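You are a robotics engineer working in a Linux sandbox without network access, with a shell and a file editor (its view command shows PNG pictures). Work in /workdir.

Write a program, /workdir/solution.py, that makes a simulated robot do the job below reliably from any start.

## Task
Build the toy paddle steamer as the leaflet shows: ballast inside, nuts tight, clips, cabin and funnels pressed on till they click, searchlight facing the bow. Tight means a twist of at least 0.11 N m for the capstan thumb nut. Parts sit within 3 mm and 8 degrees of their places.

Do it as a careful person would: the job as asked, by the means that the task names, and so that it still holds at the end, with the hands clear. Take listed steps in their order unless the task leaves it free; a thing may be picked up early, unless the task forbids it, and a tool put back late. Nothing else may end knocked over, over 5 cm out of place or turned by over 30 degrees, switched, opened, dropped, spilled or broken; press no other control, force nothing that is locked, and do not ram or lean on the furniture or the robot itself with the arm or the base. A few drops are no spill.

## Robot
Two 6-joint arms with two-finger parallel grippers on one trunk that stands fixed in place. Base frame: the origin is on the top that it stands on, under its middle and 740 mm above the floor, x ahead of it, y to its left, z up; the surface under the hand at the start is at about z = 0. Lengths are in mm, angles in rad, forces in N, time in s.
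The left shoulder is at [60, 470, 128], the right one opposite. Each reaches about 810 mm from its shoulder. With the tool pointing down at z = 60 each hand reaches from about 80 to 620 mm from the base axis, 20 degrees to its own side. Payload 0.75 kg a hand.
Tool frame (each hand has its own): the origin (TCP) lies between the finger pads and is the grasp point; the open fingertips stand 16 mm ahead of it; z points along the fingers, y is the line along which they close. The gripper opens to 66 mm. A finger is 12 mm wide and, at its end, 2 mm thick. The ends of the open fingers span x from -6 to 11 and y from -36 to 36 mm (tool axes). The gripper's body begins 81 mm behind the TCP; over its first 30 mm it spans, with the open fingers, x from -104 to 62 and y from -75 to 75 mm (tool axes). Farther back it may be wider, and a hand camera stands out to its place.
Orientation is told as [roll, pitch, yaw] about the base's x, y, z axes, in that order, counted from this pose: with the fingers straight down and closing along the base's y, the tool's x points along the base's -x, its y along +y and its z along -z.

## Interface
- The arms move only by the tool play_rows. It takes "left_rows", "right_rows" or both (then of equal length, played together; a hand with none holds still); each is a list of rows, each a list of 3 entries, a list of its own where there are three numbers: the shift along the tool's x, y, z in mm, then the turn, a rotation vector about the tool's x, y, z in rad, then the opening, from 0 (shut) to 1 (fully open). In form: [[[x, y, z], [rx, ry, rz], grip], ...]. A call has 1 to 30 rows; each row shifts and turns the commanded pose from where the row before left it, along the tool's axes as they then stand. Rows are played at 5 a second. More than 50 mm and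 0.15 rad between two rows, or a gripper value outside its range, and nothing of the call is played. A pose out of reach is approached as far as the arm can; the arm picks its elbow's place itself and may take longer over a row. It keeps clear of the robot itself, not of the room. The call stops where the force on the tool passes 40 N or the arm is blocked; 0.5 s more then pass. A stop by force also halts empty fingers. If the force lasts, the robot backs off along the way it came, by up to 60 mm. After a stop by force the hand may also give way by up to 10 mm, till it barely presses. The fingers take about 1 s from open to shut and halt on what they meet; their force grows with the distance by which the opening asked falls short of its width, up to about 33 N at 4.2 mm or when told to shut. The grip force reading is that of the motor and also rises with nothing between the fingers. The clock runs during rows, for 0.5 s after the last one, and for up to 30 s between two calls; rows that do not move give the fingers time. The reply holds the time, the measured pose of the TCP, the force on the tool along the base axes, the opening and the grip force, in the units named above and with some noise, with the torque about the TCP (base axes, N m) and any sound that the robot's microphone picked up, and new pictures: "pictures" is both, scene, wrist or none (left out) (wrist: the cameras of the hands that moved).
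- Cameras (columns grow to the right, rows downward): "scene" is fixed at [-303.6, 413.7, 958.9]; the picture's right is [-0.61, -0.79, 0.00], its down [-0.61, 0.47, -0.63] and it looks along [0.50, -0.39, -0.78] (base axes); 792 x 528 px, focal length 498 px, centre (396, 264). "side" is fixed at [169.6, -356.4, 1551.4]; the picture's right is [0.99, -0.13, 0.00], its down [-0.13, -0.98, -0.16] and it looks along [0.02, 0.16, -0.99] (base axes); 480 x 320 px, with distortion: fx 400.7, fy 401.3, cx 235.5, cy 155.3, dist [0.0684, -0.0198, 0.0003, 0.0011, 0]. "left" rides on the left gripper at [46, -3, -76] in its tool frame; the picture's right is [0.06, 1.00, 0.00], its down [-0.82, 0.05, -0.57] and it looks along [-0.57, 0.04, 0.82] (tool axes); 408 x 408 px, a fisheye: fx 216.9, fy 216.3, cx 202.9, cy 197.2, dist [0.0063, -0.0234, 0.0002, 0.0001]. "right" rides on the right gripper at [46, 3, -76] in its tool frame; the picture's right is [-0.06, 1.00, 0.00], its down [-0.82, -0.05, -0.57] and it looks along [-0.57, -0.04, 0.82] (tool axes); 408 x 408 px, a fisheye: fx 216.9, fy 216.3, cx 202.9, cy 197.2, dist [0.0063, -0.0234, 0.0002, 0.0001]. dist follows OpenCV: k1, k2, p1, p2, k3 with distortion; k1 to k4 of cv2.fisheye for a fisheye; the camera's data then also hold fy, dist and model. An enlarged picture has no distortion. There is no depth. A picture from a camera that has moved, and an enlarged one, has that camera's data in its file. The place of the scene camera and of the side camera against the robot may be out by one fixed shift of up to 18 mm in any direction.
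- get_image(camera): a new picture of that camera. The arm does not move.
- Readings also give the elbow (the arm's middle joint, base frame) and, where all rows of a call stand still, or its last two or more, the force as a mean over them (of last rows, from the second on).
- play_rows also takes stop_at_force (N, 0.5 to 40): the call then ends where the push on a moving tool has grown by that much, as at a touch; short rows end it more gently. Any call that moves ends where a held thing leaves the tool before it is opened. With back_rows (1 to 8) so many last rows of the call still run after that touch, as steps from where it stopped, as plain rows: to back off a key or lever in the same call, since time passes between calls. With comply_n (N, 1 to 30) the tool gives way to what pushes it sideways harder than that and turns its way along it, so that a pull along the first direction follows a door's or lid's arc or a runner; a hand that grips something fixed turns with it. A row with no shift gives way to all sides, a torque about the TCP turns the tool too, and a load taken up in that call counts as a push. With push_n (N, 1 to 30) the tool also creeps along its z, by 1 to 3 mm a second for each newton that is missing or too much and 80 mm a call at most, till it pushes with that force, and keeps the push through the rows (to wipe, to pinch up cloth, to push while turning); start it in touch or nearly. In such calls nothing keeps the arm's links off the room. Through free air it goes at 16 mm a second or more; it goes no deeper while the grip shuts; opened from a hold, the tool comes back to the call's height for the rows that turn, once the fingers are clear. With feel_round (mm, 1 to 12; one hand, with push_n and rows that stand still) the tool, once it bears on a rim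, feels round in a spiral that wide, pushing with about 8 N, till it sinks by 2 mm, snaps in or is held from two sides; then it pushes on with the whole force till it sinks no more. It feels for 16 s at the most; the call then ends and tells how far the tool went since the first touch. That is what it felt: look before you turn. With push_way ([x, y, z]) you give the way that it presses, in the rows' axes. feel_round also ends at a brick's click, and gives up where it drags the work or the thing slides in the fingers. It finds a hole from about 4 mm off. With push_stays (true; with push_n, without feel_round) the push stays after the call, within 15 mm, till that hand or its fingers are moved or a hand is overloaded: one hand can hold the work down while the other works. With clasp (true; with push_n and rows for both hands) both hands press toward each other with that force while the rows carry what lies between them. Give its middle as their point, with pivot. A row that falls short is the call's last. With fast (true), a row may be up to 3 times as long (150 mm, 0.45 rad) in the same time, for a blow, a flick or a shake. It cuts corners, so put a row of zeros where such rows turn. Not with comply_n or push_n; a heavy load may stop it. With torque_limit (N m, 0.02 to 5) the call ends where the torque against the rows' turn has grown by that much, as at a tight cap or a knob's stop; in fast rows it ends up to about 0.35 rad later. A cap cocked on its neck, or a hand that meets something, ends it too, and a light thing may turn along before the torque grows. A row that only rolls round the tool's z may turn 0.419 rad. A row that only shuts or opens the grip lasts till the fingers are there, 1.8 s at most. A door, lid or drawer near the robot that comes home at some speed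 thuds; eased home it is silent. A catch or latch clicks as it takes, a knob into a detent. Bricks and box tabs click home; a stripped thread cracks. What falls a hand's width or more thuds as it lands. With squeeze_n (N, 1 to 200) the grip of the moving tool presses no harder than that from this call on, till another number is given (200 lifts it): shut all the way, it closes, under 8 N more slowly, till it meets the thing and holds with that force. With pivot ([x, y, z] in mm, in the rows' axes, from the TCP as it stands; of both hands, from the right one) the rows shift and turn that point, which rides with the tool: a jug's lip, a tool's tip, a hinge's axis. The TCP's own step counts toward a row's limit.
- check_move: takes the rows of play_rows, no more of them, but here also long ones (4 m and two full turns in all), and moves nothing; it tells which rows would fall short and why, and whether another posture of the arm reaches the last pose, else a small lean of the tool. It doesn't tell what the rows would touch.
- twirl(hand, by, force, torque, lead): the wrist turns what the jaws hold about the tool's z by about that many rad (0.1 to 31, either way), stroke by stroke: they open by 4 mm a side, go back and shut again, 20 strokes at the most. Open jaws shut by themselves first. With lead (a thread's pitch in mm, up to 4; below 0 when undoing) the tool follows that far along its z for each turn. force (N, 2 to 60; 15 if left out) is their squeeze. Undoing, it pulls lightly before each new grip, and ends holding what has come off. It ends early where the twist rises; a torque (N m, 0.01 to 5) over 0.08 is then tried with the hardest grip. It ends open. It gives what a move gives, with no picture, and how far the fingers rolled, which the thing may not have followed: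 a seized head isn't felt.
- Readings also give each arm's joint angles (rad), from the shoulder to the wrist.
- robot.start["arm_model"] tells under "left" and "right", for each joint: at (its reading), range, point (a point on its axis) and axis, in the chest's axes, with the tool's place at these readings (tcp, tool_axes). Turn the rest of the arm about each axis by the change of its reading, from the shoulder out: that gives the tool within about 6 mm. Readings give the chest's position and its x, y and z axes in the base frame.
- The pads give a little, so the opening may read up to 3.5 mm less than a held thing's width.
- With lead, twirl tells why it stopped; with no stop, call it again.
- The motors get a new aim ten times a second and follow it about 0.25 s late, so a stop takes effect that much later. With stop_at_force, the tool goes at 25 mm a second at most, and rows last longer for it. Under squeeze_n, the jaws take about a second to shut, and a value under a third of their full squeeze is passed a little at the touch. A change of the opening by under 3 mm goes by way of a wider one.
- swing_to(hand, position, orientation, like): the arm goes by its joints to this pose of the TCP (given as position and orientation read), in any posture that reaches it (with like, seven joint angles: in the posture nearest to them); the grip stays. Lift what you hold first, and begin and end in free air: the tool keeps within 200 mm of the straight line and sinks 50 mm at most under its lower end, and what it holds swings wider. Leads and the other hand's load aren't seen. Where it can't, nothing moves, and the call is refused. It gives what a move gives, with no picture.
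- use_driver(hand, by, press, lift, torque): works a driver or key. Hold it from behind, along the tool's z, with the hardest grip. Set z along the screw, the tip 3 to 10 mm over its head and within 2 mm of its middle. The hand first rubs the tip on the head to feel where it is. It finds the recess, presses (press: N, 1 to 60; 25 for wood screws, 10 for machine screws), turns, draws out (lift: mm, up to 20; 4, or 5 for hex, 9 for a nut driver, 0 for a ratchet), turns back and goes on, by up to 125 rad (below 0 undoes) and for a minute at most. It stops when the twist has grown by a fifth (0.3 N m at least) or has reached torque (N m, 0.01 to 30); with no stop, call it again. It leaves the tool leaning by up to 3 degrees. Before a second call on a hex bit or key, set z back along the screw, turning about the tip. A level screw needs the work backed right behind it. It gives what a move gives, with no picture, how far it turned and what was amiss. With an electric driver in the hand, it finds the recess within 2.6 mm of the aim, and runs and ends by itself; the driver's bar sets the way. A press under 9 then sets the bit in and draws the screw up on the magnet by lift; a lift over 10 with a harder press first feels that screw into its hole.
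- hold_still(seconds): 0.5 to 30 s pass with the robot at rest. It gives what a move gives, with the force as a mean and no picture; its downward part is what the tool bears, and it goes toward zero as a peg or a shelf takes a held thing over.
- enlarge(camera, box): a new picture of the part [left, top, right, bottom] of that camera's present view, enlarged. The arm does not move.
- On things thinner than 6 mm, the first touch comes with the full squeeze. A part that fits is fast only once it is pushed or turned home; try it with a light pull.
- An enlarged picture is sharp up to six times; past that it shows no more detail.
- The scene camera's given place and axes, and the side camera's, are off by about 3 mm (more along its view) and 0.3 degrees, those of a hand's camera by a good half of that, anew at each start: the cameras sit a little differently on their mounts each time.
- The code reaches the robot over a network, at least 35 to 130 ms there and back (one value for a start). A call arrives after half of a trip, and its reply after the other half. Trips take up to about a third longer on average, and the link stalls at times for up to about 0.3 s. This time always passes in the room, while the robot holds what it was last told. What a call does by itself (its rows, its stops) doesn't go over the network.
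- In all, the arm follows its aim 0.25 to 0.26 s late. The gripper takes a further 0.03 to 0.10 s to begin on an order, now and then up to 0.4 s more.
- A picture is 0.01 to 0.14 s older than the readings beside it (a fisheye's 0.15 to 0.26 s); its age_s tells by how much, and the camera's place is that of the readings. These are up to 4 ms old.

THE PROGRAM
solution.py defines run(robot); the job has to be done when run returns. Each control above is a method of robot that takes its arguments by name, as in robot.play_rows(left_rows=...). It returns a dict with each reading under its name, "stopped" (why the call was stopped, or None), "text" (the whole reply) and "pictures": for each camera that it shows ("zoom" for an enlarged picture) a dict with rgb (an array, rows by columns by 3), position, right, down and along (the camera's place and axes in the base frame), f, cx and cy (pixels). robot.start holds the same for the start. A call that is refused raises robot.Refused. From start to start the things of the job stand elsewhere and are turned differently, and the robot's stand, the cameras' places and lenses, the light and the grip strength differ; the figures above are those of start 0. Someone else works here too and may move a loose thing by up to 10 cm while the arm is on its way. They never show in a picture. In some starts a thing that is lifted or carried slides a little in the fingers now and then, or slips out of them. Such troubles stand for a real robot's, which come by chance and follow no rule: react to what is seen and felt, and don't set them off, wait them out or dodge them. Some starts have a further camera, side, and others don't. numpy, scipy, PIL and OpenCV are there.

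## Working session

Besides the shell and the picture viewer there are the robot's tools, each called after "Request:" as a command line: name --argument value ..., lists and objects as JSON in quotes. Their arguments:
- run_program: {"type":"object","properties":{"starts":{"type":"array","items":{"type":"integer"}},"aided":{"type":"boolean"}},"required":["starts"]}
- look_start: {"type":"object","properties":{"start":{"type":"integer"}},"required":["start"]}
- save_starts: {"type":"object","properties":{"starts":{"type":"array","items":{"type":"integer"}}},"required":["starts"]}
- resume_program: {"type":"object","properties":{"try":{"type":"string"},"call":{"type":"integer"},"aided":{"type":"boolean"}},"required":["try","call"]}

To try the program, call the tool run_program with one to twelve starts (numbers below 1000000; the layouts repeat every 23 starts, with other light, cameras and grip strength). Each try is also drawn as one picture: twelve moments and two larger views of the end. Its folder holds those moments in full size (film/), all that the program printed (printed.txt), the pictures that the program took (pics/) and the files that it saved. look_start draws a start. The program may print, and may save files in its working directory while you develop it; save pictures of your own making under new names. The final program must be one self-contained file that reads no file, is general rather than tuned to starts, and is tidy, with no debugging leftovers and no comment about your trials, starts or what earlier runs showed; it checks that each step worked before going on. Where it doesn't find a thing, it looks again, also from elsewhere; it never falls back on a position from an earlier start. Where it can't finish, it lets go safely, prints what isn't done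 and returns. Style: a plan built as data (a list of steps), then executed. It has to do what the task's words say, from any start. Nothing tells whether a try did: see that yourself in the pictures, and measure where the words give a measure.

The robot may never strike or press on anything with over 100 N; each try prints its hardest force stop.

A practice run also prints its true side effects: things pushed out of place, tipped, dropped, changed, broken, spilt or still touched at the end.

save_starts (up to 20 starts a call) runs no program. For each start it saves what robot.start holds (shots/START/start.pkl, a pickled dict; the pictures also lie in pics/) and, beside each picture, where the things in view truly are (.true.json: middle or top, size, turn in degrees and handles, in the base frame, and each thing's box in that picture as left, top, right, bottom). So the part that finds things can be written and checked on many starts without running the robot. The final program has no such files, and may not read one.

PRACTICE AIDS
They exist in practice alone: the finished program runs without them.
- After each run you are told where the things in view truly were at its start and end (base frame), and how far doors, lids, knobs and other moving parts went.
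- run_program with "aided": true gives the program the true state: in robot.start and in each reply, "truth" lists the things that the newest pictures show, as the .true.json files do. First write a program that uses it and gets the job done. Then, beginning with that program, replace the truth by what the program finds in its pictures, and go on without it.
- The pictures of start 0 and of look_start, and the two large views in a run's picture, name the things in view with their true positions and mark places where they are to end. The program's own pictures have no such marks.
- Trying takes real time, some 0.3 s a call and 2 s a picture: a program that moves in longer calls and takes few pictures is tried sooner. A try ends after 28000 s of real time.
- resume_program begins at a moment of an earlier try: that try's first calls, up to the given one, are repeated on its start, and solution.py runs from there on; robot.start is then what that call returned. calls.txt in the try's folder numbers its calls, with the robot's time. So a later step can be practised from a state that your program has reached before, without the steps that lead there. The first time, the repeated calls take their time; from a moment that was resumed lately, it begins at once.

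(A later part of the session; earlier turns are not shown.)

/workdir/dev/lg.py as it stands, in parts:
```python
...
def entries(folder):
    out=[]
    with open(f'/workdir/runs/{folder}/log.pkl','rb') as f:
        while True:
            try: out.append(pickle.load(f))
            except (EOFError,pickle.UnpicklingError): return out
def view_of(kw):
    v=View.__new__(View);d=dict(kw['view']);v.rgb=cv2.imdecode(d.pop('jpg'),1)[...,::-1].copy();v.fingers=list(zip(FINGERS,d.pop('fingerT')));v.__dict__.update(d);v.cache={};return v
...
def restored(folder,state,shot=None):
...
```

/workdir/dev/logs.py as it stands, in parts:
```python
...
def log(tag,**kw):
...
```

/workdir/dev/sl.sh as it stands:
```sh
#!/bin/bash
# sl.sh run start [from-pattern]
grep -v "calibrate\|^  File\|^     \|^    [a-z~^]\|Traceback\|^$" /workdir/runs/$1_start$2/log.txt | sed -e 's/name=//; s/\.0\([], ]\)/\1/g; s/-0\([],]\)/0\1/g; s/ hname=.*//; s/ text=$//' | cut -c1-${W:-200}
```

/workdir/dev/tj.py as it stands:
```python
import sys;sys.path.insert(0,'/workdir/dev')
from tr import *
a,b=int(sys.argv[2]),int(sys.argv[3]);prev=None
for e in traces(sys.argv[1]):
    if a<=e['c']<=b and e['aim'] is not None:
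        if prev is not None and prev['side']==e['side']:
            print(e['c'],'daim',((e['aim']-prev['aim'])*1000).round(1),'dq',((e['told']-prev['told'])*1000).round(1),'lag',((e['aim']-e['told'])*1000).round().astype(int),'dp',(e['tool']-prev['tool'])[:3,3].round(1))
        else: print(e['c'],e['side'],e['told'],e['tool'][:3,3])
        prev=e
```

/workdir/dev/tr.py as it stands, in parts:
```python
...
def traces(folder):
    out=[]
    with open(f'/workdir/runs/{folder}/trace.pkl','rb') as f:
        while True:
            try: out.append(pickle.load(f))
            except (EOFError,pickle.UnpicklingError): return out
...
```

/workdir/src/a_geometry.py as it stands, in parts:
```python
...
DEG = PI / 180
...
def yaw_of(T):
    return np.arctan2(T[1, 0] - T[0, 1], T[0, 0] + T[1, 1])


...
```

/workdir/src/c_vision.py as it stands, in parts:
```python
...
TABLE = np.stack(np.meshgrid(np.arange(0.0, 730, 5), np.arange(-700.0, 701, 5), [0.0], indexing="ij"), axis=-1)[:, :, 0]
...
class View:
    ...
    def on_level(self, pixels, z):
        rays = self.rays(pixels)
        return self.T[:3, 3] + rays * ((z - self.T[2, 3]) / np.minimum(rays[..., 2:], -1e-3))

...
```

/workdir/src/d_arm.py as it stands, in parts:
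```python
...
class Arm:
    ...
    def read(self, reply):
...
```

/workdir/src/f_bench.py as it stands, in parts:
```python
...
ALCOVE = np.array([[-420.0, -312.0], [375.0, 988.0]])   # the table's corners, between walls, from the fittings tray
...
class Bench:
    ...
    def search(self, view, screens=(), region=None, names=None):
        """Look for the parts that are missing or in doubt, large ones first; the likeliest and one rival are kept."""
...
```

```bash
cd /workdir; cat dev/tr.py | head -20; cat > dev/c3.py <<'EOF'
import sys,re,os;sys.path.insert(0,'/workdir/dev')
from tr import *
np.set_printoptions(precision=0,suppress=True,linewidth=200)
for f,k in [a.split(':') for a in sys.argv[1:]]:
    es={e['c']:e for e in traces(f)};txt=open(f'runs/{f}/log.txt').read()
    m=re.search(rf'== step {k} .*?(?=== step|\Z)',txt,re.S);c0=int(re.search(r'c(\d+) trim',m[0])[1]);e0=es[c0];print(f,k,'q',np.round(e0['told']*100))
    for c in range(c0,c0+7):
        if c in es:
            e=es[c];print('  ',c-c0,'dq',(e['told']-e0['told'])*1000,'lead',(e['aim']-e['told'])*1000,'mid',e['edges'].mean(0)[:3]*1000,'F',e['force'],'d',np.round((e['tool']-e0['tool'])[:3,3],1).tolist())
EOF
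python3 dev/c3.py 024_start30:2 024_start29:3 024_start33:2 024_start24:2 024_start25:2
```

```text
import pickle,sys,numpy as np
np.set_printoptions(precision=2,suppress=True,linewidth=220)
def traces(folder):
    out=[]
    with open(f'/workdir/runs/{folder}/trace.pkl','rb') as f:
        while True:
            try: out.append(pickle.load(f))
            except (EOFError,pickle.UnpicklingError): return out
if __name__=='__main__':
    a,b=int(sys.argv[2]),int(sys.argv[3])
    for e in traces(sys.argv[1]):
        if a<=e['c']<=b and e['aim'] is not None:
            print(e['c'],f"t{e['t']:.0f}",e['side'][0],'tool',e['tool'][:3,3].round(1),'lag',((e['aim']-e['told'])*1000).round(0).astype(int),'mid',(e['edges'].mean(0)*1000).round(0).astype(int),'half',(np.diff(e['edges'],axis=0)[0]*500).round(0).astype(int),'F',e['force'].round(0).astype(int),'M',e['torque'],'w',e['width'],e['grasp'])
024_start30 2 q [129.  11. 209. -28.  97. 172.]
   0 dq [0. 0. 0. 0. 0. 0.] lead [  2. -27.  -9.  16.  17.  -7.] mid [  3. -30.  -3.] F [ 2.  4. -2.] d [0.0, 0.0, 0.0]
   1 dq [ 1. 38.  2.  4. -9.  3.] lead [  1.  -2. -11.   9.  16.  -5.] mid [  3. -30.  -3.] F [-1.  0.  3.] d [-1.6, -1.2, -11.4]
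   3 dq [  1.  38.  13.   9. -12.  -1.] lead [ 3. -7. -5. 17. 17. -0.] mid [  3. -30.  -3.] F [1. 4. 3.] d [-3.3, -4.6, -14.4]
   4 dq [ -1.  39.  13.  14. -11.  -1.] lead [ 5. -8. -5. 12. 16. -0.] mid [  3. -30.  -3.] F [0. 3. 5.] d [-3.6, -5.1, -15.0]
   5 dq [ -2.  38.  17.  11. -14.   1.] lead [ 3.  3.  6. 29. 15. -7.] mid [  3. -30.  -3.] F [ 3.  6. 15.] d [-3.3, -6.0, -15.6]
   6 dq [ -2.  38.  19.  16. -16.   1.] lead [ 4.  4.  4. 24. 17. -6.] mid [  3. -30.  -3.] F [ 1.  4. 15.] d [-4.1, -6.6, -16.4]
024_start29 3 q [-87.  45. 163. -19. 115. -93.]
   0 dq [0. 0. 0. 0. 0. 0.] lead [-0. -1. -6. -4. 14.  6.] mid [-2. -4.  2.] F [ 4. -4. -1.] d [0.0, 0.0, 0.0]
   1 dq [-0. 25.  2. -8.  1.  8.] lead [-0. 28. -8.  3.  5. -0.] mid [-2. -4.  2.] F [-1.  1.  2.] d [-2.8, 0.9, -9.4]
   3 dq [ -4.  24.  21. -15. -15.  17.] lead [ -5.  20.   2.  12.  -2. -10.] mid [-2. -4.  2.] F [ 3. -3. 11.] d [-6.9, 2.0, -13.9]
   4 dq [ -3.  22.  27. -19. -19.  29.] lead [-3. 28.  6.  8. 11. -6.] mid [-2. -4.  2.] F [ 3. -3. 10.] d [-7.8, 2.3, -14.1]
   5 dq [ -4.  22.  27. -23. -14.  29.] lead [-2. 28.  5. 11.  6. -7.] mid [-2. -4.  2.] F [ 1. -1. 10.] d [-9.4, 2.6, -14.1]
   6 dq [ -3.  22.  32. -27. -14.  36.] lead [-4. 34. 10. 11.  6. -2.] mid [-2. -4.  2.] F [ 3. -3. 12.] d [-10.4, 3.6, -14.9]
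024_start33 2 q [ 135.   32.  189.  -73.   95. -125.]
   0 dq [0. 0. 0. 0. 0. 0.] lead [ -4. -21.  -3.  13.  -5. -10.] mid [ -4. -21.   2.] F [ 1.  4. -2.] d [0.0, 0.0, 0.0]
   1 dq [ -0.  30.   0.  -3. -11.   3.] lead [-4.  6. -3. 11. -1. -6.] mid [ -4. -21.   2.] F [-1. -1.  3.] d [-0.3, 0.2, -10.7]
   3 dq [  1.  32.   8.   5. -15.   2.] lead [ -5.   5.   5.  16.  -6. -10.] mid [ -4. -21.   2.] F [1. 2. 3.] d [-2.4, -1.7, -13.7]
   4 dq [  0.  34.  14.   9. -19.  -0.] lead [-4.  3. -1. 11. -2. -8.] mid [ -4. -21.   2.] F [-0.  0.  2.] d [-3.6, -3.6, -16.5]
   5 dq [ -1.  34.  18.   6. -24.   2.] lead [ -3.  16.  12.  32.  -5. -14.] mid [ -4. -21.   2.] F [ 1.  5. 15.] d [-3.4, -3.9, -17.3]
   6 dq [  0.  34.  21.   8. -23.  10.] lead [ -4.  16.   9.  30.  -7. -22.] mid [ -4. -21.   2.] F [ 1.  2. 14.] d [-4.2, -5.0, -18.0]
024_start24 2 q [ -86.   49.  155.   12.   99. -100.]
   0 dq [0. 0. 0. 0. 0. 0.] lead [ -2. -16.   1.  -4.   1.   2.] mid [ -2. -16.  -3.] F [ 2. -2.  0.] d [0.0, 0.0, 0.0]
   1 dq [  1.  27.   1.  -5. -11.   2.] lead [-2.  8. -1.  2.  5. -2.] mid [ -2. -16.  -3.] F [ 1. -1.  3.] d [-0.8, -0.4, -12.2]
   3 dq [ -1.  34.   6.  -8. -13.  -1.] lead [-1. 10.  4. -7.  4.  8.] mid [ -2. -16.  -3.] F [ 4. -3.  8.] d [-2.5, 0.3, -16.3]
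   4 dq [ -1.  33.   7. -10. -14.  14.] lead [-0. 11.  3. -4.  5. -7.] mid [ -2. -16.  -3.] F [-2.  2.  7.] d [-2.9, 0.0, -16.3]
   5 dq [  0.  34.   7. -13. -14.  15.] lead [-3. 25. 11. -7.  3.  4.] mid [ -2. -16.  -3.] F [-1.  2. 13.] d [-3.0, -0.1, -16.5]
   6 dq [ -1.  35.   5. -15. -12.  24.] lead [-2. 24. 13. -5.  1. -5.] mid [ -2. -16.  -3.] F [-3.  5. 14.] d [-3.4, -0.4, -16.5]
024_start25 2 q [-74.  56. 141.   1. 121. -87.]
   0 dq [0. 0. 0. 0. 0. 0.] lead [-0.  5. -5.  8. -4. -2.] mid [-1.  4. -3.] F [-3.  3. -1.] d [0.0, 0.0, 0.0]
   1 dq [ -1.  35.  -2.   1. -10.   0.] lead [ 1. 16. -3.  7. -1. -3.] mid [-1.  4. -3.] F [-3.  3.  2.] d [-0.1, -0.6, -14.8]
   3 dq [ -3.  38.  -1.   3. -15.  -1.] lead [-0. 35.  6.  5.  3. -3.] mid [-1.  4. -3.] F [ 2. -0. 17.] d [0.1, -1.0, -16.3]
   4 dq [ -2.  37.  -0.   1. -17.  -1.] lead [-2.  5. -4. 10.  1. -5.] mid [-1.  4. -3.] F [ 4. -2.  6.] d [0.2, -1.1, -16.2]
   5 dq [ -1.  37.  -1.  -1. -13.   0.] lead [-2.  5. -3. 12. -3. -6.] mid [-1.  4. -3.] F [-1.  1. -0.] d [-0.4, -0.9, -16.0]
   6 dq [ -1. -11. -51.  -6.  93.   7.] lead [ -3. -13. -23.  10.  10.  -4.] mid [-1.  4. -3.] F [ 0.  0. -5.] d [-2.6, 0.8, 19.0]
```

```bash
cd /workdir; python3 dev/st.py 024 step=9,10,11 | cut -c1-200; python3 dev/st.py 023 step=9,10,11 | cut -c1-200
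```

```text
9 cabin
   19 R0/0 R0/0 |t0:0.1 (0.2,-0.2,-9) SNAP p-1.2 S[0.90 0.2 0.3 1]
   24 R1/0 |t5:0.3 (1.1,-1.3,-1) (0.7,-1.0,-8) SNAP p0.9 S[0.85 0.2 0.6 1]
   25 R6/0 |t5:0.3 (-1.6,0.6,-2) (-1.0,0.3,-8) p-0.1 SNAP p-2.0 S[0.91 0.2 0.2 1]
   26 R0/0 R0/0 |t4:0.4 (0.4,-0.2,-4) SNAP p-0.6 S[0.84 0.2 -0.2 1]
   28 R5/-10 |t1:0.2 (1.4,1.2,-8) SNAP p-0.0 S[0.87 0.1 -0.2 0]
   31 R3/-10 |t4:0.4 (1.3,0.2,-8) SNAP p-0.0 S[0.87 0.1 0.4 1]
   46 R0/0 |t6:0.6 (0.1,0.1,-8) p0.7 SNAP p-0.8 S[0.89 0.1 0.2 1]
10 port funnel
   19 R0/0 |t8:0.6 (-0.1,-0.1,-10) SNAP p0.3 S[0.87 2.2 -0.2 6]
   24 R0/0 |t1:0.3 (0.5,0.1,-11) SNAP p-0.6 S[0.92 1.3 -1.1 2]
   25 R0/-10 |t2:0.3 (0.1,-0.6,-3) (-0.4,-0.2,-8) SNAP, POP p0.5 S[0.93 0.6 -0.8 1] SNAP again:cabin9>0
   26 R0/0 |t6:0.5 (0.5,0.3,-6) SNAP, POP p0.0 S[0.88 0.7 0.1 3] SNAP again:cabin9>0
   28 R0/0 |t9:0.1 (0.1,-0.2,-8) SNAP p1.2 S[0.96 0.3 -0.6 5]
   31 R0/0 |t3:0.3 (-1.4,0.3,-8) SNAP p1.4 POP S[0.95 0.5 -1.3 2] SNAP again:cabin9>0
   46 R0/0 |t8:0.3 (-0.1,-0.2,-10) SNAP p0.8 S[0.87 2.6 0.6 6] S[0.86 2.2 2.9 6]
11 starboard funnel
   19 R0/0 |t6:0.4 (0.6,-0.2,-9) SNAP p0.1 S[0.95 0.0 -0.3 1]
   24 R0/0 |t6:0.1 (0.5,-0.6,-9) SNAP p0.2 POP S[0.94 0.1 -0.8 3] SNAP again:cabin9>0
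   25 R1/-10 |t3:0.4 (0.8,0.7,-3) (-0.4,0.1,-10) SNAP p-1.3 S[0.92 1.0 -1.1 4]
   26 R0/0 |t2:0.4 (-0.1,0.0,-9) SNAP p0.3 S[0.91 0.1 0.3 1]
   28 R0/0 |t6:0.5 (-0.4,-0.1,-9) SNAP p0.7 S[0.95 0.4 -0.5 2]
   31 R0/0 |t7:0.5 (0.3,0.3,-11) SNAP p-0.5 S[0.94 0.7 -1.8 3]
   46 R0/0 |t3:0.3 (-0.6,-0.8,-10) SNAP p0.2 S[0.95 0.6 0.1 2]
9 cabin
   11 R1/0 R18/-10 |t3:0.5 (-0.8,-0.9,-5) SNAP p0.2 S[0.86 0.1 0.2 0]
   12 R2/10 |t7:0.1 (0.1,0.4,-8) p-0.3 SNAP p-1.6 S[0.87 0.2 0.7 1]
   14 R0/0 R0/0 |t1:0.3 (0.8,-0.2,-9) SNAP p-1.0 S[0.86 0.2 0.3 1]
   15 R9/0> L0/0 |t7:0.1 (0.3,0.6,-7) p0.3 SNAP p-1.6 S[0.91 0.2 0.7 1]
   16 R4/-10 |t6:0.2 (2.1,-0.1,-6) SNAP p0.8 S[0.88 0.1 -0.1 0]
   17 R0/0 |t3:0.4 (-0.0,-0.2,-8) p2.2 SNAP p0.4 S[0.89 0.0 -0.0 1]
   18 R1/-10 |t9:0.9 (-0.4,0.8,-7) SNAP p0.4 S[0.83 0.1 -0.1 0]
    9 L6/-30 |t5:0.2 (-0.9,-1.0,-10) SNAP p-1.4 S[0.84 0.4 0.0 1]
10 port funnel
   11 R0/0 |t6:0.5 SNAP (0.7,-0.1,-10) p1.4 S[0.89 2.4 0.6 4]
   12 R1/10 |t0:0.2 (-0.1,0.1,-0) (0.7,0.7,-4) (0.1,0.3,-4) |t1:0.2 (0.6,-1.6,-6) p1.6 POP p1.5 p1.2 p-1.0 |t5:0.1 (-0.4,1.1,-7) p0.3 p-0.1 p-0.6 p-1.1 FB |t6:0.6 (-4.0,1.9,7) (-6.2,1.8,5) (-6.3,1.4,5
   14 R0/0 |t3:0.4 (0.0,0.3,-1) (-0.2,0.2,-8) SNAP, POP p0.7 S[0.92 0.3 -0.9 4] SNAP again:cabin9>0
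   15 R2/-20 |t6:0.2 (1.2,-1.0,-1) (0.4,-0.6,-3) (-3.8,-1.8,-7) SNAP, POP p0.3 S[0.91 0.8 0.0 1] SNAP again:cabin9>0
   16 R0/0 |t9:1.6 (0.3,0.9,-5) SNAP, POP p0.3 S[0.92 0.9 -1.3 2] SNAP again:cabin9>0
   17 R0/0 |t2:0.2 (-0.1,0.5,-7) SNAP p1.4 S[0.93 0.4 -0.3 1]
   18 R0/-10 |t7:0.6 (-0.0,-0.3,-7) SNAP, POP p0.6 S[0.90 0.9 -0.8 2] SNAP again:cabin9>0
    9 R2/-20 SNAP POP |t2:0.3 (-0.5,0.0,-7) p0.2 p0.0 p-2.5 p-10.6 |t7:0.3 (2.4,-0.5,1) (0.9,1.2,-7) p2.5 p1.8 p1.0 p-7.1 |t6:0.6 (-0.7,-0.7,1) (-1.4,0.0,-9) p2.1 p1.2 p0.8 p-6.2 |t3:0.2 (1.2,3.6,-11)
11 starboard funnel
   11 R0/0 |t3:0.3 (0.5,1.0,-2) (0.1,0.7,-10) SNAP p0.1 S[0.94 0.5 -0.9 2]
   14 R0/0 |t5:0.4 (1.3,0.5,-6) SNAP p0.1 S[0.93 0.5 0.7 2]
   15 R2/10 |t6:0.6 (0.8,1.2,-5) SNAP, POP p1.3 S[0.96 4.0 2.1 9] S[0.93 0.2 -1.5 1] SNAP again:cabin9>0
   16 R0/0 |t4:0.2 (-0.2,-0.9,-6) SNAP, POP p0.0 S[0.96 0.6 -1.2 2] SNAP again:cabin9>0
   17 R0/0 |t7:0.6 (-0.3,-0.7,-11) SNAP p0.3 S[0.92 0.4 0.1 5]
   18 R0/0 |t5:0.3 (-0.2,-0.7,-10) SNAP p0.1 S[0.94 0.4 -0.8 1]
    9 R1/10 |t9:1.0 (-1.0,0.2,-9) SNAP p2.3 S[0.94 3.6 0.4 8] S[0.93 0.3 -1.0 3]
```

```bash
cd /workdir; ls shots | tr '\n' ' '; echo; sed -n 1,40p runs/024_start27/log.txt | grep -v calibrate | cut -c1-900; python3 dev/lg.py 024_start27 $(grep " scene " runs/024_start27/log.txt | head -1 | cut -d' ' -f1 | tr -d '#')
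```

```text
0 1 10 11 12 13 14 15 16 17 18 19 2 3 4 5 6 7 8 9 
#0 t0 c0 route spare=-0.7 start=[-0.0,0.13,1.53,0.0,1.49,-0.0] goal=[-0.04,-0.18,1.58,0.0,1.74,-0.04] side=left
#1 t14 c20 sighting score=0.93 support=0.93 paint=[0.79,0.75] spread=0
#3 t20 c22 sighting score=0.92 support=0.92 paint=[0.84,1.0] spread=0
#5 t25 c24 sighting score=0.89 support=0.89 paint=[0.75,1.0] spread=0
#7 t30 c26 sighting score=0.96 support=0.96 paint=[0.84,0.88] spread=0
#9 t36 c28 sighting score=0.94 support=0.94 paint=[0.81,0.98] spread=0
#11 t50 c32 sighting score=0.95 support=0.95 paint=[0.86,0.95] spread=0
#13 t55 c34 sighting score=0.9 support=0.9 paint=[0.72,0.99] spread=0
#15 t60 c36 sighting score=0.91 support=0.91 paint=[0.88,0.94] spread=0
#17 t66 c38 sighting score=0.84 support=0.84 paint=[0.84,1.0] spread=0
#19 t77 c41 sighting score=0.92 support=0.92 paint=[0.89,1.0] spread=0
#22 t82 c58 scene 
#23 t105 c60 inspect side=left point=[456.01,534.99,0.0]
#24 t109 c62 inspect side=left point=[241.59,395.91,0.0]
#25 t114 c64 inspect side=left point=[114.08,261.61,0.0]
#26 t125 c67 inspect side=right point=[427.3,-596.19,0.0]
#27 t128 c69 inspect side=right point=[100.53,-601.24,0.0]
#28 t133 c71 inspect side=right point=[630.69,-463.62,0.0]
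#29 t142 c74 inspect side=left point=[625.85,543.47,0.0]
#30 t146 c76 inspect side=left point=[167.5,577.5,0.0]
[('hull', [270.0, -30.0], 1.0), ('leaflet', [481.0, -25.0], 1.0), ('hull tray', [306.0, 316.0], 1.0), ('fittings tray', [307.0, -364.0], 1.0), ('deck', [391.0, 318.0], 0.83), ('funnel', [342.0, -331.0], 0.8), ('funnel', [342.0, -266.0], 0.8), ('cabin', [412.0, -298.0], 0.77), ('roof', [32.0, -312.0], 0.94), ('pennant', [254.0, -529.0], 0.94), ('clip', [399.0, -104.0], 0.88), ('basket', [140.0, -173.0], 0.84), ('life ring', [200.0, -266.0], 0.84), ('life ring', [200.0, -330.0], 0.83), ('crown', [602.0, -305.0], 0.82), ('searchlight', [487.0, -417.0], 0.81), ('wheelhouse', [585.0, -372.0], 0.77), ('nut', [363.0, 45.0], 0.77), ('crown', [433.0, -407.0], 0.76), ('nut', [20.0, 309.0], 0.75), ('clip', [271.0, 311.0], 0.72), ('mast', [343.0, -462.0], 0.69), ('paddle wheel', [236.0, 391.0], 0.72), ('ballast', [110.0, 260.0], 0.72), ('ballast', [437.0, 417.0], 0.58)] []
== step 0 paddle wheel call 76 t 146 cpu 26
#31 t146 c76 plan name=paddle wheel cost=0.05 lean=0.0 yaw=180.0 side=left at=[236.0,390.73,-5.17] relay=None
#32 t150 c78 locate name=paddle wheel score=0.74 moved=[0.54,-0.45,4.1,0.0,-0.0,-0.0]
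#33 t157 c83 close name=paddle wheel score=0.78 moved=[0.46,-0.24,1.39,0.0,-0.0,0.0]
#34 t162 c86 grip name=paddle wheel width=42.7 miss=[-0.13,-0.86,0.32,-0.0,0.0,-0.0] shift=[0.28,-0.56,-0.3,-0.0,-0.0,-0.0]
#35 t167 c89 boat support=0.92 moved=[-1.6,-0.41,0.09,-0.0,0.0,-0.0]
#36 t167 c90 held name=paddle wheel support=[0.85,0.85] seen=103 moved=[0.37,-0.44,0.2,0.0,0.01,-0.0]
#37 t167 c90 mouth name=hull support=0.9 seen=158 moved=[0.34,0.06,0.36,-0.0,-0.0,-0.0] hname=paddle wheel
```

View /workdir/pics/m.png

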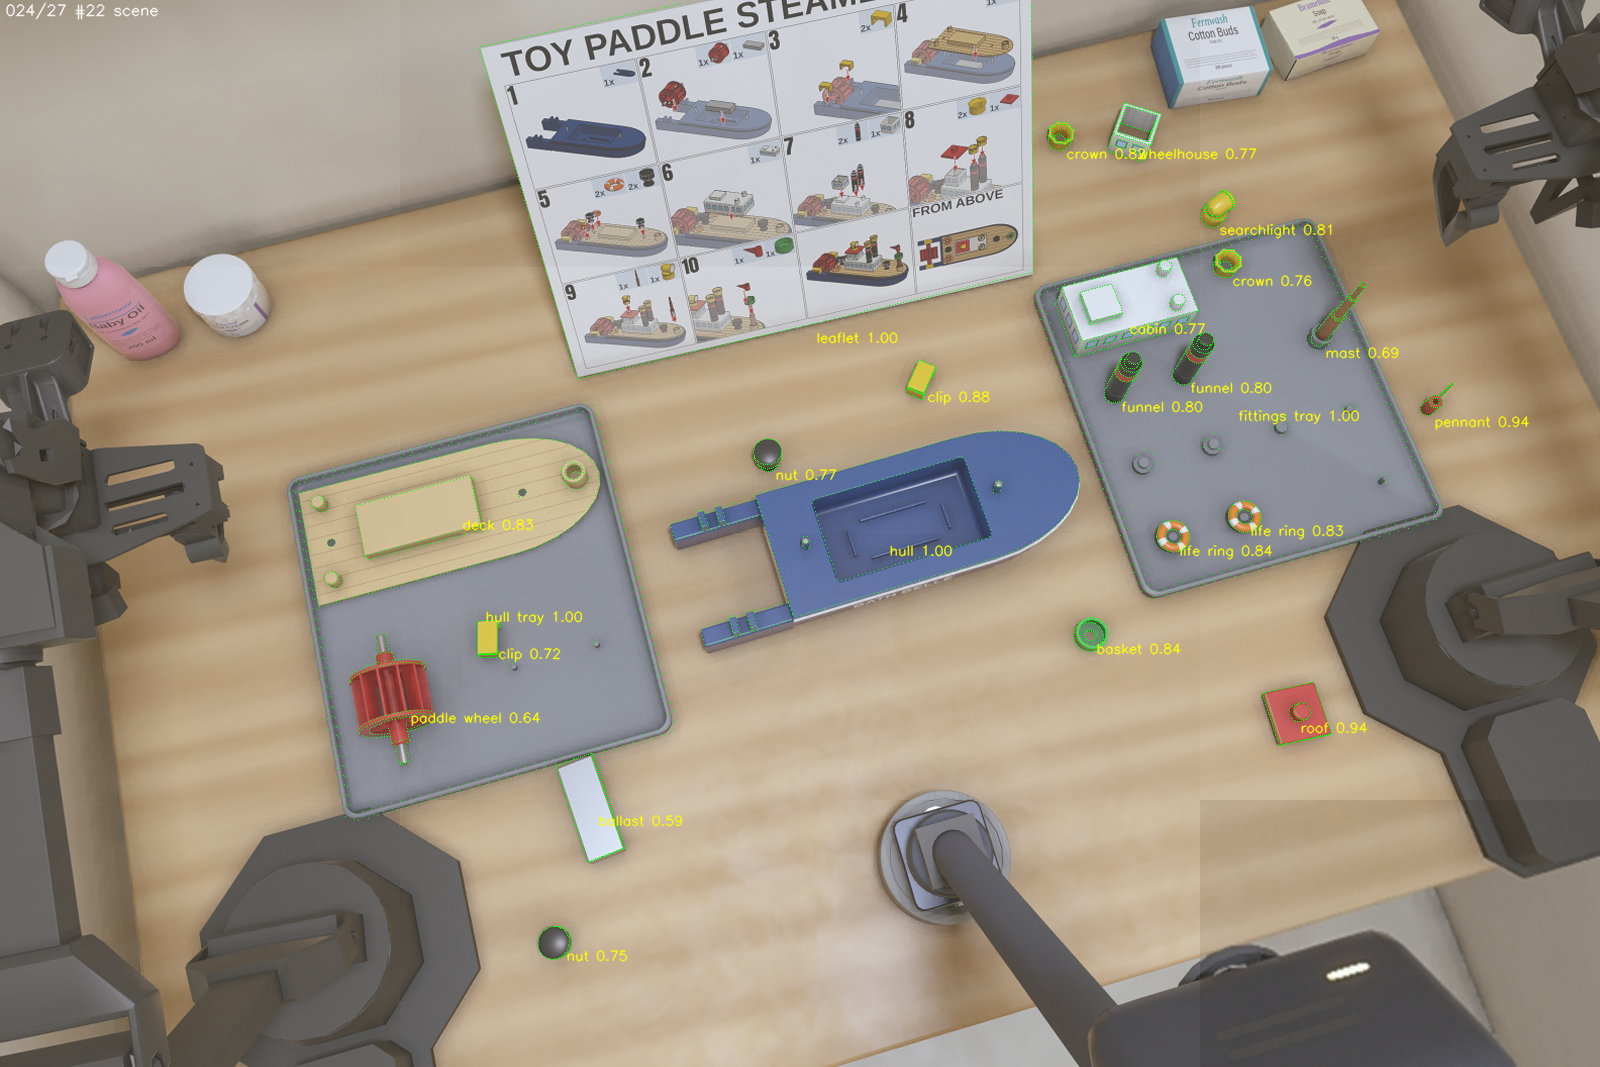

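```bash
cd /workdir; W=200 dev/sl.sh 024 27 | sed -n '/== step 8/,$p' | grep -v "inspect" | head -24;  W=200 dev/sl.sh 024 27 | sed -n '/== step 8/,$p' | grep "inspect" | head -45 | sed 's/.*side=//; s/ point=//' | tr '\n' ' '; python3 dev/lg.py 024_start27 185 187 w=1200
```

```text
== step 8 bow nut call 496 t 755 cpu 39
#184 t755 c496 plan nut cost=10.08 lean=20 yaw=270 side=left at=[19.77,308.97,-1] relay=[110,10,0]
#185 t761 c498 locate nut score=0.03 moved=[-0.33,1.9,0.88,0,0,0]
#186 t761 c498 trouble what=Missing('the nut is not where it was')
#263 t1100 c697 trouble what=Trouble('no nut has been found')
#303 t1283 c801 trouble what=Trouble('no nut has been found')
#342 t1465 c903 trouble what=Trouble('no nut has been found')
#382 t1658 c1009 trouble what=Trouble('no nut has been found')
#423 t1843 c1115 trouble what=Trouble('no nut has been found')
#461 t2006 c1212 trouble what=Trouble('no nut has been found')
#499 t2160 c1308 trouble what=Trouble('no nut has been found')
#535 t2324 c1405 trouble what=Trouble('no nut has been found')
<run_path>.Trouble: the bow nut cannot be brought to its place (no nut has been found)
left[19.73,309.02,0] left[330,425,0] left[519.06,353.34,0] left[360,190,0] right[309.62,-16.34,0] right[315.04,-230.77,0] right[440.5,-405.69,0] right[284.52,-524.21,0] right[100.57,-244.03,0] right[122.65,-53.03,0] left[110,165,0] left[185.6,314.92,0] left[31.03,297.78,0] left[500.17,524.61,0] left[241.89,540.03,0] right[547.84,-549.56,0] right[582.2,-329.75,0] right[437.97,-132.77,0] right[234.65,-370.3,0] right[122.63,-601.71,0] right[408.05,-588.07,0] left[446.83,54.61,0] left[571.91,235.03,0] left[626.61,469.29,0] left[226.78,110,0] right[14.01,-127.11,0] right[218.85,-143.67,0] right[456.27,-266.8,0] right[629.23,-452.68,0] right[12.8,-332.63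,0] left[28.15,78.75,0] left[374.7,303.57,0] left[373.52,561.38,0] left[640,339.55,0] left[619.29,583.93,0] left[196.88,431.88,0] left[475.83,168.33,0] left[250,220,0] left[0,190,0] right[640,-622.69,0] right[335,-450,0] right[529.51,-398.71,0] right[365,-225,0] right[304.69,-19.06,0] left[179.5,155.69,0] 
```

View /workdir/pics/m.png

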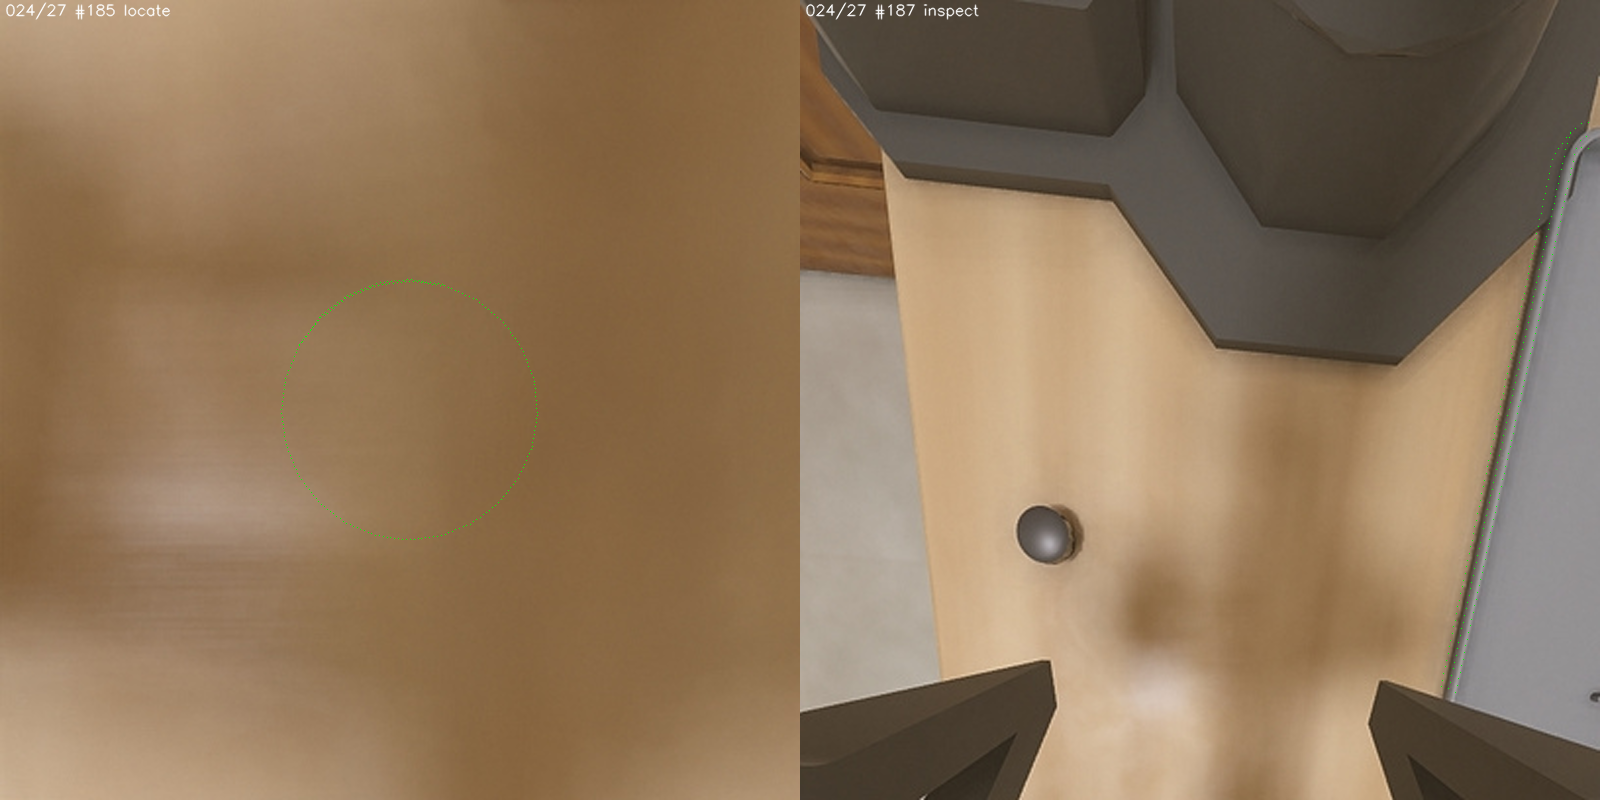

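```bash
cd /workdir; grep -n "TABLE" src/*.py | grep -v "^src/f_bench\|^src/h_job" | cut -c1-200; cat > /tmp/t.py <<'EOF'
import sys;sys.path.insert(0,'/workdir/dev')
from lg import *
e=entries('024_start27');v=view_of(e[187][1]);k=v.size[0]/800
print(TABLE.shape,TABLE[0,0],TABLE[-1,-1],v.on_level(np.array([245,533])*k,22),v.on_level(np.array([120,500])*k,0),v.on_level(np.array([90,200])*k,0))
for n,T,s in e[187][1]['things']:
    if n=='fittings tray': print(T[:2,3]+ALCOVE)
EOF
python3 /tmp/t.py; sed -n '/^class View/,/^class Outline/p' src/c_vision.py
```

```text
src/c_vision.py:5:TABLE = np.stack(np.meshgrid(np.arange(0.0, 730, 5), np.arange(-700.0, 701, 5), [0.0], indexing="ij"), axis=-1)[:, :, 0]
src/c_vision.py:138:        points = TABLE.reshape(-1, 3)[::7]
src/e_search.py:59:    grid = TABLE.reshape(-1, 3) + mesh.middle[2] * UP
(146, 281, 3) [   0. -700.    0.] [725. 700.   0.] [-56.83 286.03  22.  ] [-123.76  299.05    0.  ] [-121.28  411.01    0.  ]
[[-113.48 -675.73]
 [ 681.52  624.27]]
class View:
    """A picture, its lens, and the camera's pose T."""

    def __init__(self, picture, wood=None):
        self.rgb, self.wood = np.asarray(picture["rgb"])[..., :3], wood
        axes = np.array([picture["right"], picture["down"], picture["along"]], float).T
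        self.T = pose(picture["position"], Rotation.from_matrix(axes).as_matrix())
        self.focal = np.array([picture["f"], picture.get("fy", picture["f"])])
        self.centre = np.array([picture["cx"], picture["cy"]]) - 0.5
        self.model = picture.get("model")
        self.dist = picture.get("dist")
        self.size = np.array(self.rgb.shape[1::-1])
        self.cache = {}

    def lens(self, X):
        """Pixels of points given in the camera's frame."""
        if self.model == "fisheye":
            r = np.hypot(X[..., 0], X[..., 1]) + 1e-9
            angle = np.minimum(np.arctan2(r, X[..., 2]), 1.5)
            bent = angle * (1 + sum(k * angle ** (2 * i + 2) for i, k in enumerate(self.dist)))
            flat = X[..., :2] * (bent / r)[..., None]
        else:
            flat = X[..., :2] / np.maximum(X[..., 2:], 1e-3)
            if self.model:
                r2 = np.minimum(np.sum(flat ** 2, axis=-1, keepdims=True), 1.0)
                flat = flat * (1 + self.dist[0] * r2 + self.dist[1] * r2 ** 2)
        return flat * self.focal + self.centre

    def project(self, points):
        return self.lens(apply(inv(self.T), points))

    def rays(self, pixels):
        pixels = np.asarray(pixels, float)
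        flat = (pixels - self.centre) / self.focal
        for _ in range(6):
            if self.model == "fisheye":
                angle = norm(flat)[..., None]
                X = np.concatenate([unit(flat) * np.sin(angle), np.cos(angle)], axis=-1)
            else:
                X = np.concatenate([flat, np.ones_like(flat[..., :1])], axis=-1)
            flat = flat + (pixels - self.lens(X)) / self.focal
        return unit(X) @ self.T[:3, :3].T

    def on_level(self, pixels, z):
        rays = self.rays(pixels)
        return self.T[:3, 3] + rays * ((z - self.T[2, 3]) / np.minimum(rays[..., 2:], -1e-3))

    def shows(self, pixels, margin=3):
        inside = np.all((pixels >= margin) & (pixels <= self.size - 1 - margin), axis=-1)
        return inside & (norm((pixels - self.centre) / self.focal) < 1.0) if self.model == "fisheye" else inside

    def scale(self, point):
        """Pixels per mm at a point."""
        X = apply(inv(self.T), point)
        return self.focal[0] / max(norm(X) if self.model == "fisheye" else X[2], 1.0)

    def box(self, points, margin):
        """The part of this picture to enlarge so as to see some points, with a margin in mm."""
        pixels = self.project(points)
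        low, high = pixels.min(axis=0), pixels.max(axis=0)
        share = np.max((high - low + 2 * margin * self.scale(np.mean(points, axis=0))) / self.size)
        half = np.clip(share, 1 / 6, 1) * self.size / 2
        middle = np.clip((low + high) / 2, half, self.size - half)
        return [int(round(v)) for v in np.r_[middle - half, middle + half]]

    def crop(self, point, radius):
        """The part of this view within a radius (mm) of a point."""
        middle, half = self.project(point), 1.15 * radius * self.scale(point) + 4
        low = np.clip(middle - half, 0, self.size - 16).astype(int)
        high = np.clip(middle + half, low + 16, self.size).astype(int)
        part = copy.copy(self)
        part.rgb, part.centre, part.size, part.cache = self.rgb[low[1]:high[1], low[0]:high[0]], self.centre - low, high - low, {}
        return part

    def shrunk(self, factor):
        if factor < 1.2:
            return self
        small = copy.copy(self)
        small.size, small.cache = np.maximum(np.round(self.size / factor).astype(int), 8), {}
        small.rgb = cv2.resize(self.rgb, tuple(small.size.tolist()), interpolation=cv2.INTER_AREA)
        ratio = small.size / self.size
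        small.focal, small.centre = self.focal * ratio, (self.centre + 0.5) * ratio - 0.5
        return small

    def mixed(self, name, floor, mixture):
        if name not in self.cache:
            logs = np.log(cv2.GaussianBlur(self.rgb.astype(np.float32), (0, 0), 0.7) + floor)
            self.cache[name] = logs @ np.array(mixture, np.float32)
        return self.cache[name]

    @property
    def tones(self):
        """Log brightness and two colour contrasts for edges; colour weighs more, since shadows have none."""
        return self.mixed("tones", 25, [[0.33, 1.2, -0.6], [0.34, -1.2, -0.6], [0.33, 0, 1.2]])

    @property
    def colours(self):
        """Log brightness, log red over green, log blue over green."""
        return self.mixed("colours", 4, [[0.33, 1, 0], [0.34, -1, -1], [0.33, 0, 1]])

    def paint(self, name):
        """How well each pixel fits a paint, or either of two, from 0 to 1."""
        if " or " in name:
            return np.maximum(*map(self.paint, name.split(" or ")))
        if name not in self.cache:
            low, high = np.float32(np.transpose(PAINTS[name]) + self.wood)
            off = np.maximum(np.maximum(low - self.colours, self.colours - high), 0)
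            self.cache[name] = np.exp(-(off ** 2) @ np.float32([50, 500, 250]))
        return self.cache[name]

    def balance(self):
        """Take the table's wood, the warmest of what is bright there, as the colour reference of this camera."""
        small = self.shrunk(self.size[0] / 400)
        points = TABLE.reshape(-1, 3)[::7]
        pixels = small.project(points[norm(points - self.T[:3, 3]) < 2 * self.T[2, 3]])
        colours = sample(small.colours, pixels[small.shows(pixels)])
        colours = colours[colours[:, 0] > np.percentile(colours[:, 0], 90) - 0.55]
        warmth = colours[:, 1] - colours[:, 2]
        self.wood = np.median(colours[warmth > np.percentile(warmth, 92) - 0.12], axis=0)
        return self.wood


def sample(image, pixels):
    count = pixels.size // 2
    rows = np.resize(pixels.astype(np.float32), (count // 256 + 1, 256, 2))
    values = cv2.remap(image, rows[..., 0], rows[..., 1], cv2.INTER_LINEAR, borderMode=cv2.BORDER_REPLICATE)
    return values.reshape((-1,) + image.shape[2:])[:count].reshape(pixels.shape[:-1] + image.shape[2:])


class Outline:
```

```bash
cd /workdir; W=330 dev/sl.sh 024 31 | sed -n '/== step 2/,/== step 3/p' | head -24; sed -n '/^\[(.hull/p' runs/024_start31/log.txt | cut -c1-1100
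```

```text
== step 2 port clip call 179 t 322 cpu 33
#69 t322 c179 plan clip cost=8.91 lean=10 yaw=270 side=left at=[256.24,345.05,2.46] relay=[150,10,0]
#70 t329 c182 locate clip score=0.9 moved=[-2.01,-1.94,-0.94,0.03,-0.09,-0.01]
#71 t329 c182 plan clip cost=9.38 lean=10 yaw=270 side=left at=[254.23,343.12,1.52] relay=[150,10,0]
#72 t332 c184 locate clip score=0.9 moved=[0.07,0.05,0.53,0,0,0]
#73 t337 c188 close clip score=0.96 moved=[0.28,0.03,-0.11,0,0,0]
   STOPPED play_rows stopped in row 1 (left hand): the force on the tool passed its limit at 40 N (the readings are from after the stop); the commanded pose is now the mea [('left_position', [266, 337.5, 22.9]), ('left_force', [-0.7, -1.5, 3]), ('left_joint angles', [0.618, -0.014, 0, 2.353, -0.073, 0.939, -0.154])]
#74 t345 c194 grip clip width=27.2 miss=[0.81,-0.25,1.5,0,0,0] shift=[0.9,0.61,-0.61,0,0,0]
#75 t352 c197 held clip support=[0.98,0.98] seen=163 moved=[-0.16,-0.64,0.65,0,-0.01,0.01]
#76 t359 c201 down clip z=-0.68
#77 t363 c204 plan clip cost=0.05 lean=0 yaw=90 side=right at=[151.07,13.47,0] relay=None
#78 t373 c207 locate clip score=0.93 moved=[-3.38,7.16,2.26,0.33,0.02,0.01]
#79 t373 c207 plan clip cost=0.05 lean=0 yaw=90 side=right at=[147.69,20.64,2.26] relay=None
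#80 t375 c209 locate clip score=0.87 moved=[0.19,-3.5,-0.78,-0.32,-0.01,-0.01]
#81 t375 c209 plan clip cost=0.05 lean=0 yaw=90 side=right at=[147.88,17.14,1.48] relay=None
#82 t378 c211 locate clip score=0.87 moved=[-0.11,-0.88,-0.63,0,0,0]
#83 t384 c216 close clip score=0.93 moved=[0.03,0.27,1.29,0.01,0,0.01]
#84 t392 c221 grip clip width=26.9 miss=[-0.23,0.03,0.33,0,0,0] shift=[-0.1,-0.12,-0.22,0,0,-0.01]
#85 t398 c224 boat support=0.86 moved=[-1.08,-2.04,-1.03,-0.02,-0.01,0]
#86 t398 c225 held clip support=[0.96,0.96] seen=159 moved=[-0.13,0.3,-0.42,0,-0.03,0.01]
#87 t398 c225 mouth hull support=0.94 seen=260 moved=[-0.01,-0.26,0.89,0,0,0]
#88 t403 c229 held clip support=[0.87,0.87] seen=163 moved=[-0.69,0.38,-1.31,-0.01,-0.13,-0.01]
#89 t403 c229 mouth hull support=0.92 seen=219 moved=[-0.25,0.27,0.24,0,0,0]
#90 t411 c234 trim tries=4 miss=[0.26,0.05,0,-7.26,-2.69,0.12] above=13.48
[('hull', [317.0, -131.0], 1.0), ('leaflet', [535.0, -99.0], 1.0), ('hull tray', [354.0, 263.0], 1.0), ('fittings tray', [357.0, -415.0], 1.0), ('deck', [437.0, 264.0], 0.84), ('cabin', [462.0, -349.0], 0.78), ('funnel', [392.0, -382.0], 0.77), ('funnel', [391.0, -317.0], 0.75), ('pennant', [150.0, -356.0], 0.87), ('ballast', [382.0, 60.0], 0.87), ('life ring', [251.0, -382.0], 0.86), ('life ring', [251.0, -318.0], 0.83), ('crown', [251.0, -512.0], 0.81), ('clip', [256.0, 345.0], 0.8), ('roof', [557.0, -372.0], 0.78), ('clip', [64.0, 265.0], 0.77), ('crown', [633.0, -409.0], 0.77), ('nut', [318.0, 408.0], 0.71), ('wheelhouse', [161.0, -621.0], 0.72), ('searchlight', [324.0, -659.0], 0.7), ('paddle wheel', [220.0, 61.0], 0.68), ('basket', [221.0, -600.0], 0.68), ('mast', [390.0, -513.0], 0.52)] ['mast', 'nut', 'basket']
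```

```bash
cd /workdir; python3 dev/tr.py 024_start31 184 194 | cut -c1-210; python3 - <<'EOF'
import sys;sys.path.insert(0,'/workdir/dev')
from lg import *
e=entries('024_start31');print(e[73][1]['tool'].round(2))
job=restored('024_start31',2);a=job.arms[0];print(a.chain.low,a.chain.high)
for t in job.bench.things:
    if t.name in('hull tray','nut','deck'): print(t.name,t.T[:3,3],yaw_of(t.T)/DEG,t.score)
EOF
python3 dev/lg.py 024_start31 72 73 w=1000;  python3 dev/tj.py 024_start31 184 194 | cut -c1-200 | head -12
```

```text
185 t334 l tool [255.3 341.3  52.3] lag [-3 19  4 -9 -4  0] mid [-2  2  3 -6 -5  3] half [ 2 17  9  2  2  3] F [1 0 4] M [0.12, 0.1, -0.01] w 39.0 0.0
186 t335 l tool [258.8 338.9  54.2] lag [ 1 14 -9 -8 -1  8] mid [-2  2 -5 -6 -2  3] half [ 2 17  9  2  2  3] F [-5  4 -1] M [-0.11, -0.09, 0.04] w 39.0 0.1
187 t337 l tool [257.3 340.4  29.4] lag [ 0 18  1 -5 -2  3] mid [-1  2 -3 -6 -3  5] half [ 2 17  6  2  2  3] F [ 1 -1  3] M [0.1, 0.16, 0.05] w 39.0 0.1
189 t339 l tool [258.6 339.8  25.7] lag [  1  23   4 -11  -6  23] mid [-2  1 -4 -7  0  6] half [ 2 17  5  2  2  3] F [-3  1 20] M [0.47, -0.01, 0.17] w 38.0 0.1
190 t340 l tool [258.6 339.9  25.6] lag [  2  28   5 -15  -9  32] mid [-1  6 -2 -9 -4 20] half [ 2 17  5  2  2  3] F [-7  2 28] M [0.58, -0.09, 0.26] w 38.1 0.0
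191 t341 l tool [258.7 340.1  25.5] lag [  1  33   7 -17 -11  32] mid [  0  11   0 -12  -7  29] half [ 2 17  5  2  2  3] F [-8  2 35] M [0.71, -0.21, 0.23] w 37.8 0.0
192 t343 l tool [258.9 339.9  25.5] lag [ -4  37   9 -19 -14  30] mid [ -1  16   1 -15 -10  29] half [ 2 17  5  2  2  3] F [-7  5 35] M [0.65, -0.27, 0.19] w 38.2 0.0
193 t344 l tool [258.8 339.7  25.5] lag [ -4  41  11 -21 -17  25] mid [ -1  20   3 -17 -12  29] half [ 2 17  5  2  2  3] F [-6  5 36] M [0.67, -0.47, 0.19] w 38.3 0.1
194 t345 l tool [259.7 340.3  24.9] lag [ -7  40  10 -22 -12  24] mid [ -1  24   6 -18 -15  28] half [ 2 17  5  2  2  3] F [-4  6 36] M [-0.03, -0.02, 0.05] w 27.2 22.7
[[ -0.71   0.7   -0.11 257.28]
 [  0.69   0.72   0.11 340.42]
 [  0.16   0.    -0.99  29.39]
 [  0.     0.     0.     1.  ]]
[-3.05 -1.62 -0.16 -3.05 -1.83 -3.05] [3.05 1.42 2.91 3.05 2.2  3.05]
hull tray [353.68 263.17   0.  ] -0.1655282681331183 1.0
deck [437.39 264.13   4.49] -89.92352748676376 0.8356902816535959
nut [317.75 407.79  -0.14] -1.3023085319820897 0.7102430834896186
185 left [-0.62  0.11  2.13  0.07  1.05  0.15] [255.35 341.33  52.26]
186 daim [  4.2  -0.1 -26.5  -0.1   6.5   6.8] dq [  0.1   4.4 -13.7  -0.5   3.3  -1.2] lag [ 1 14 -9 -8 -1  8] dp [ 3.4 -2.4  1.9]
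187 daim [  0.4  59.8  52.6   6.3 -98.3  -7.5] dq [  0.9  56.3  42.1   2.9 -97.2  -2.4] lag [ 0 18  1 -5 -2  3] dp [ -1.5   1.5 -24.8]
189 daim [  1.5  16.7   4.1  -5.5 -21.2   8.6] dq [  0.9  11.8   1.9   0.7 -17.3 -11.3] lag [  1  23   4 -11  -6  23] dp [ 1.4 -0.6 -3.7]
190 daim [ 0.6  4.9  2.2 -2.5 -3.8 14.9] dq [-0.4 -0.1  0.6  1.1 -0.8  5.8] lag [  2  28   5 -15  -9  32] dp [-0.   0.1 -0.1]
191 daim [ 1.   5.   1.6 -3.6 -3.   9.1] dq [ 1.6  0.1  0.2 -1.  -0.5  9. ] lag [  1  33   7 -17 -11  32] dp [ 0.1  0.2 -0.1]
192 daim [-4.7  4.9  1.3 -2.6 -2.5  0. ] dq [ 0.1  0.6 -0.8 -0.9  0.2  2.6] lag [ -4  37   9 -19 -14  30] dp [ 0.1 -0.2  0. ]
193 daim [-0.7  4.3  2.1 -1.7 -2.7 -6. ] dq [-0.8  0.1 -0.1 -0.1  0.1 -0.7] lag [ -4  41  11 -21 -17  25] dp [-0.1 -0.2  0. ]
194 daim [0. 0. 0. 0. 0. 0.] dq [ 3.5  1.4  0.7  1.2 -4.4  0.6] lag [ -7  40  10 -22 -12  24] dp [ 0.9  0.6 -0.6]
```

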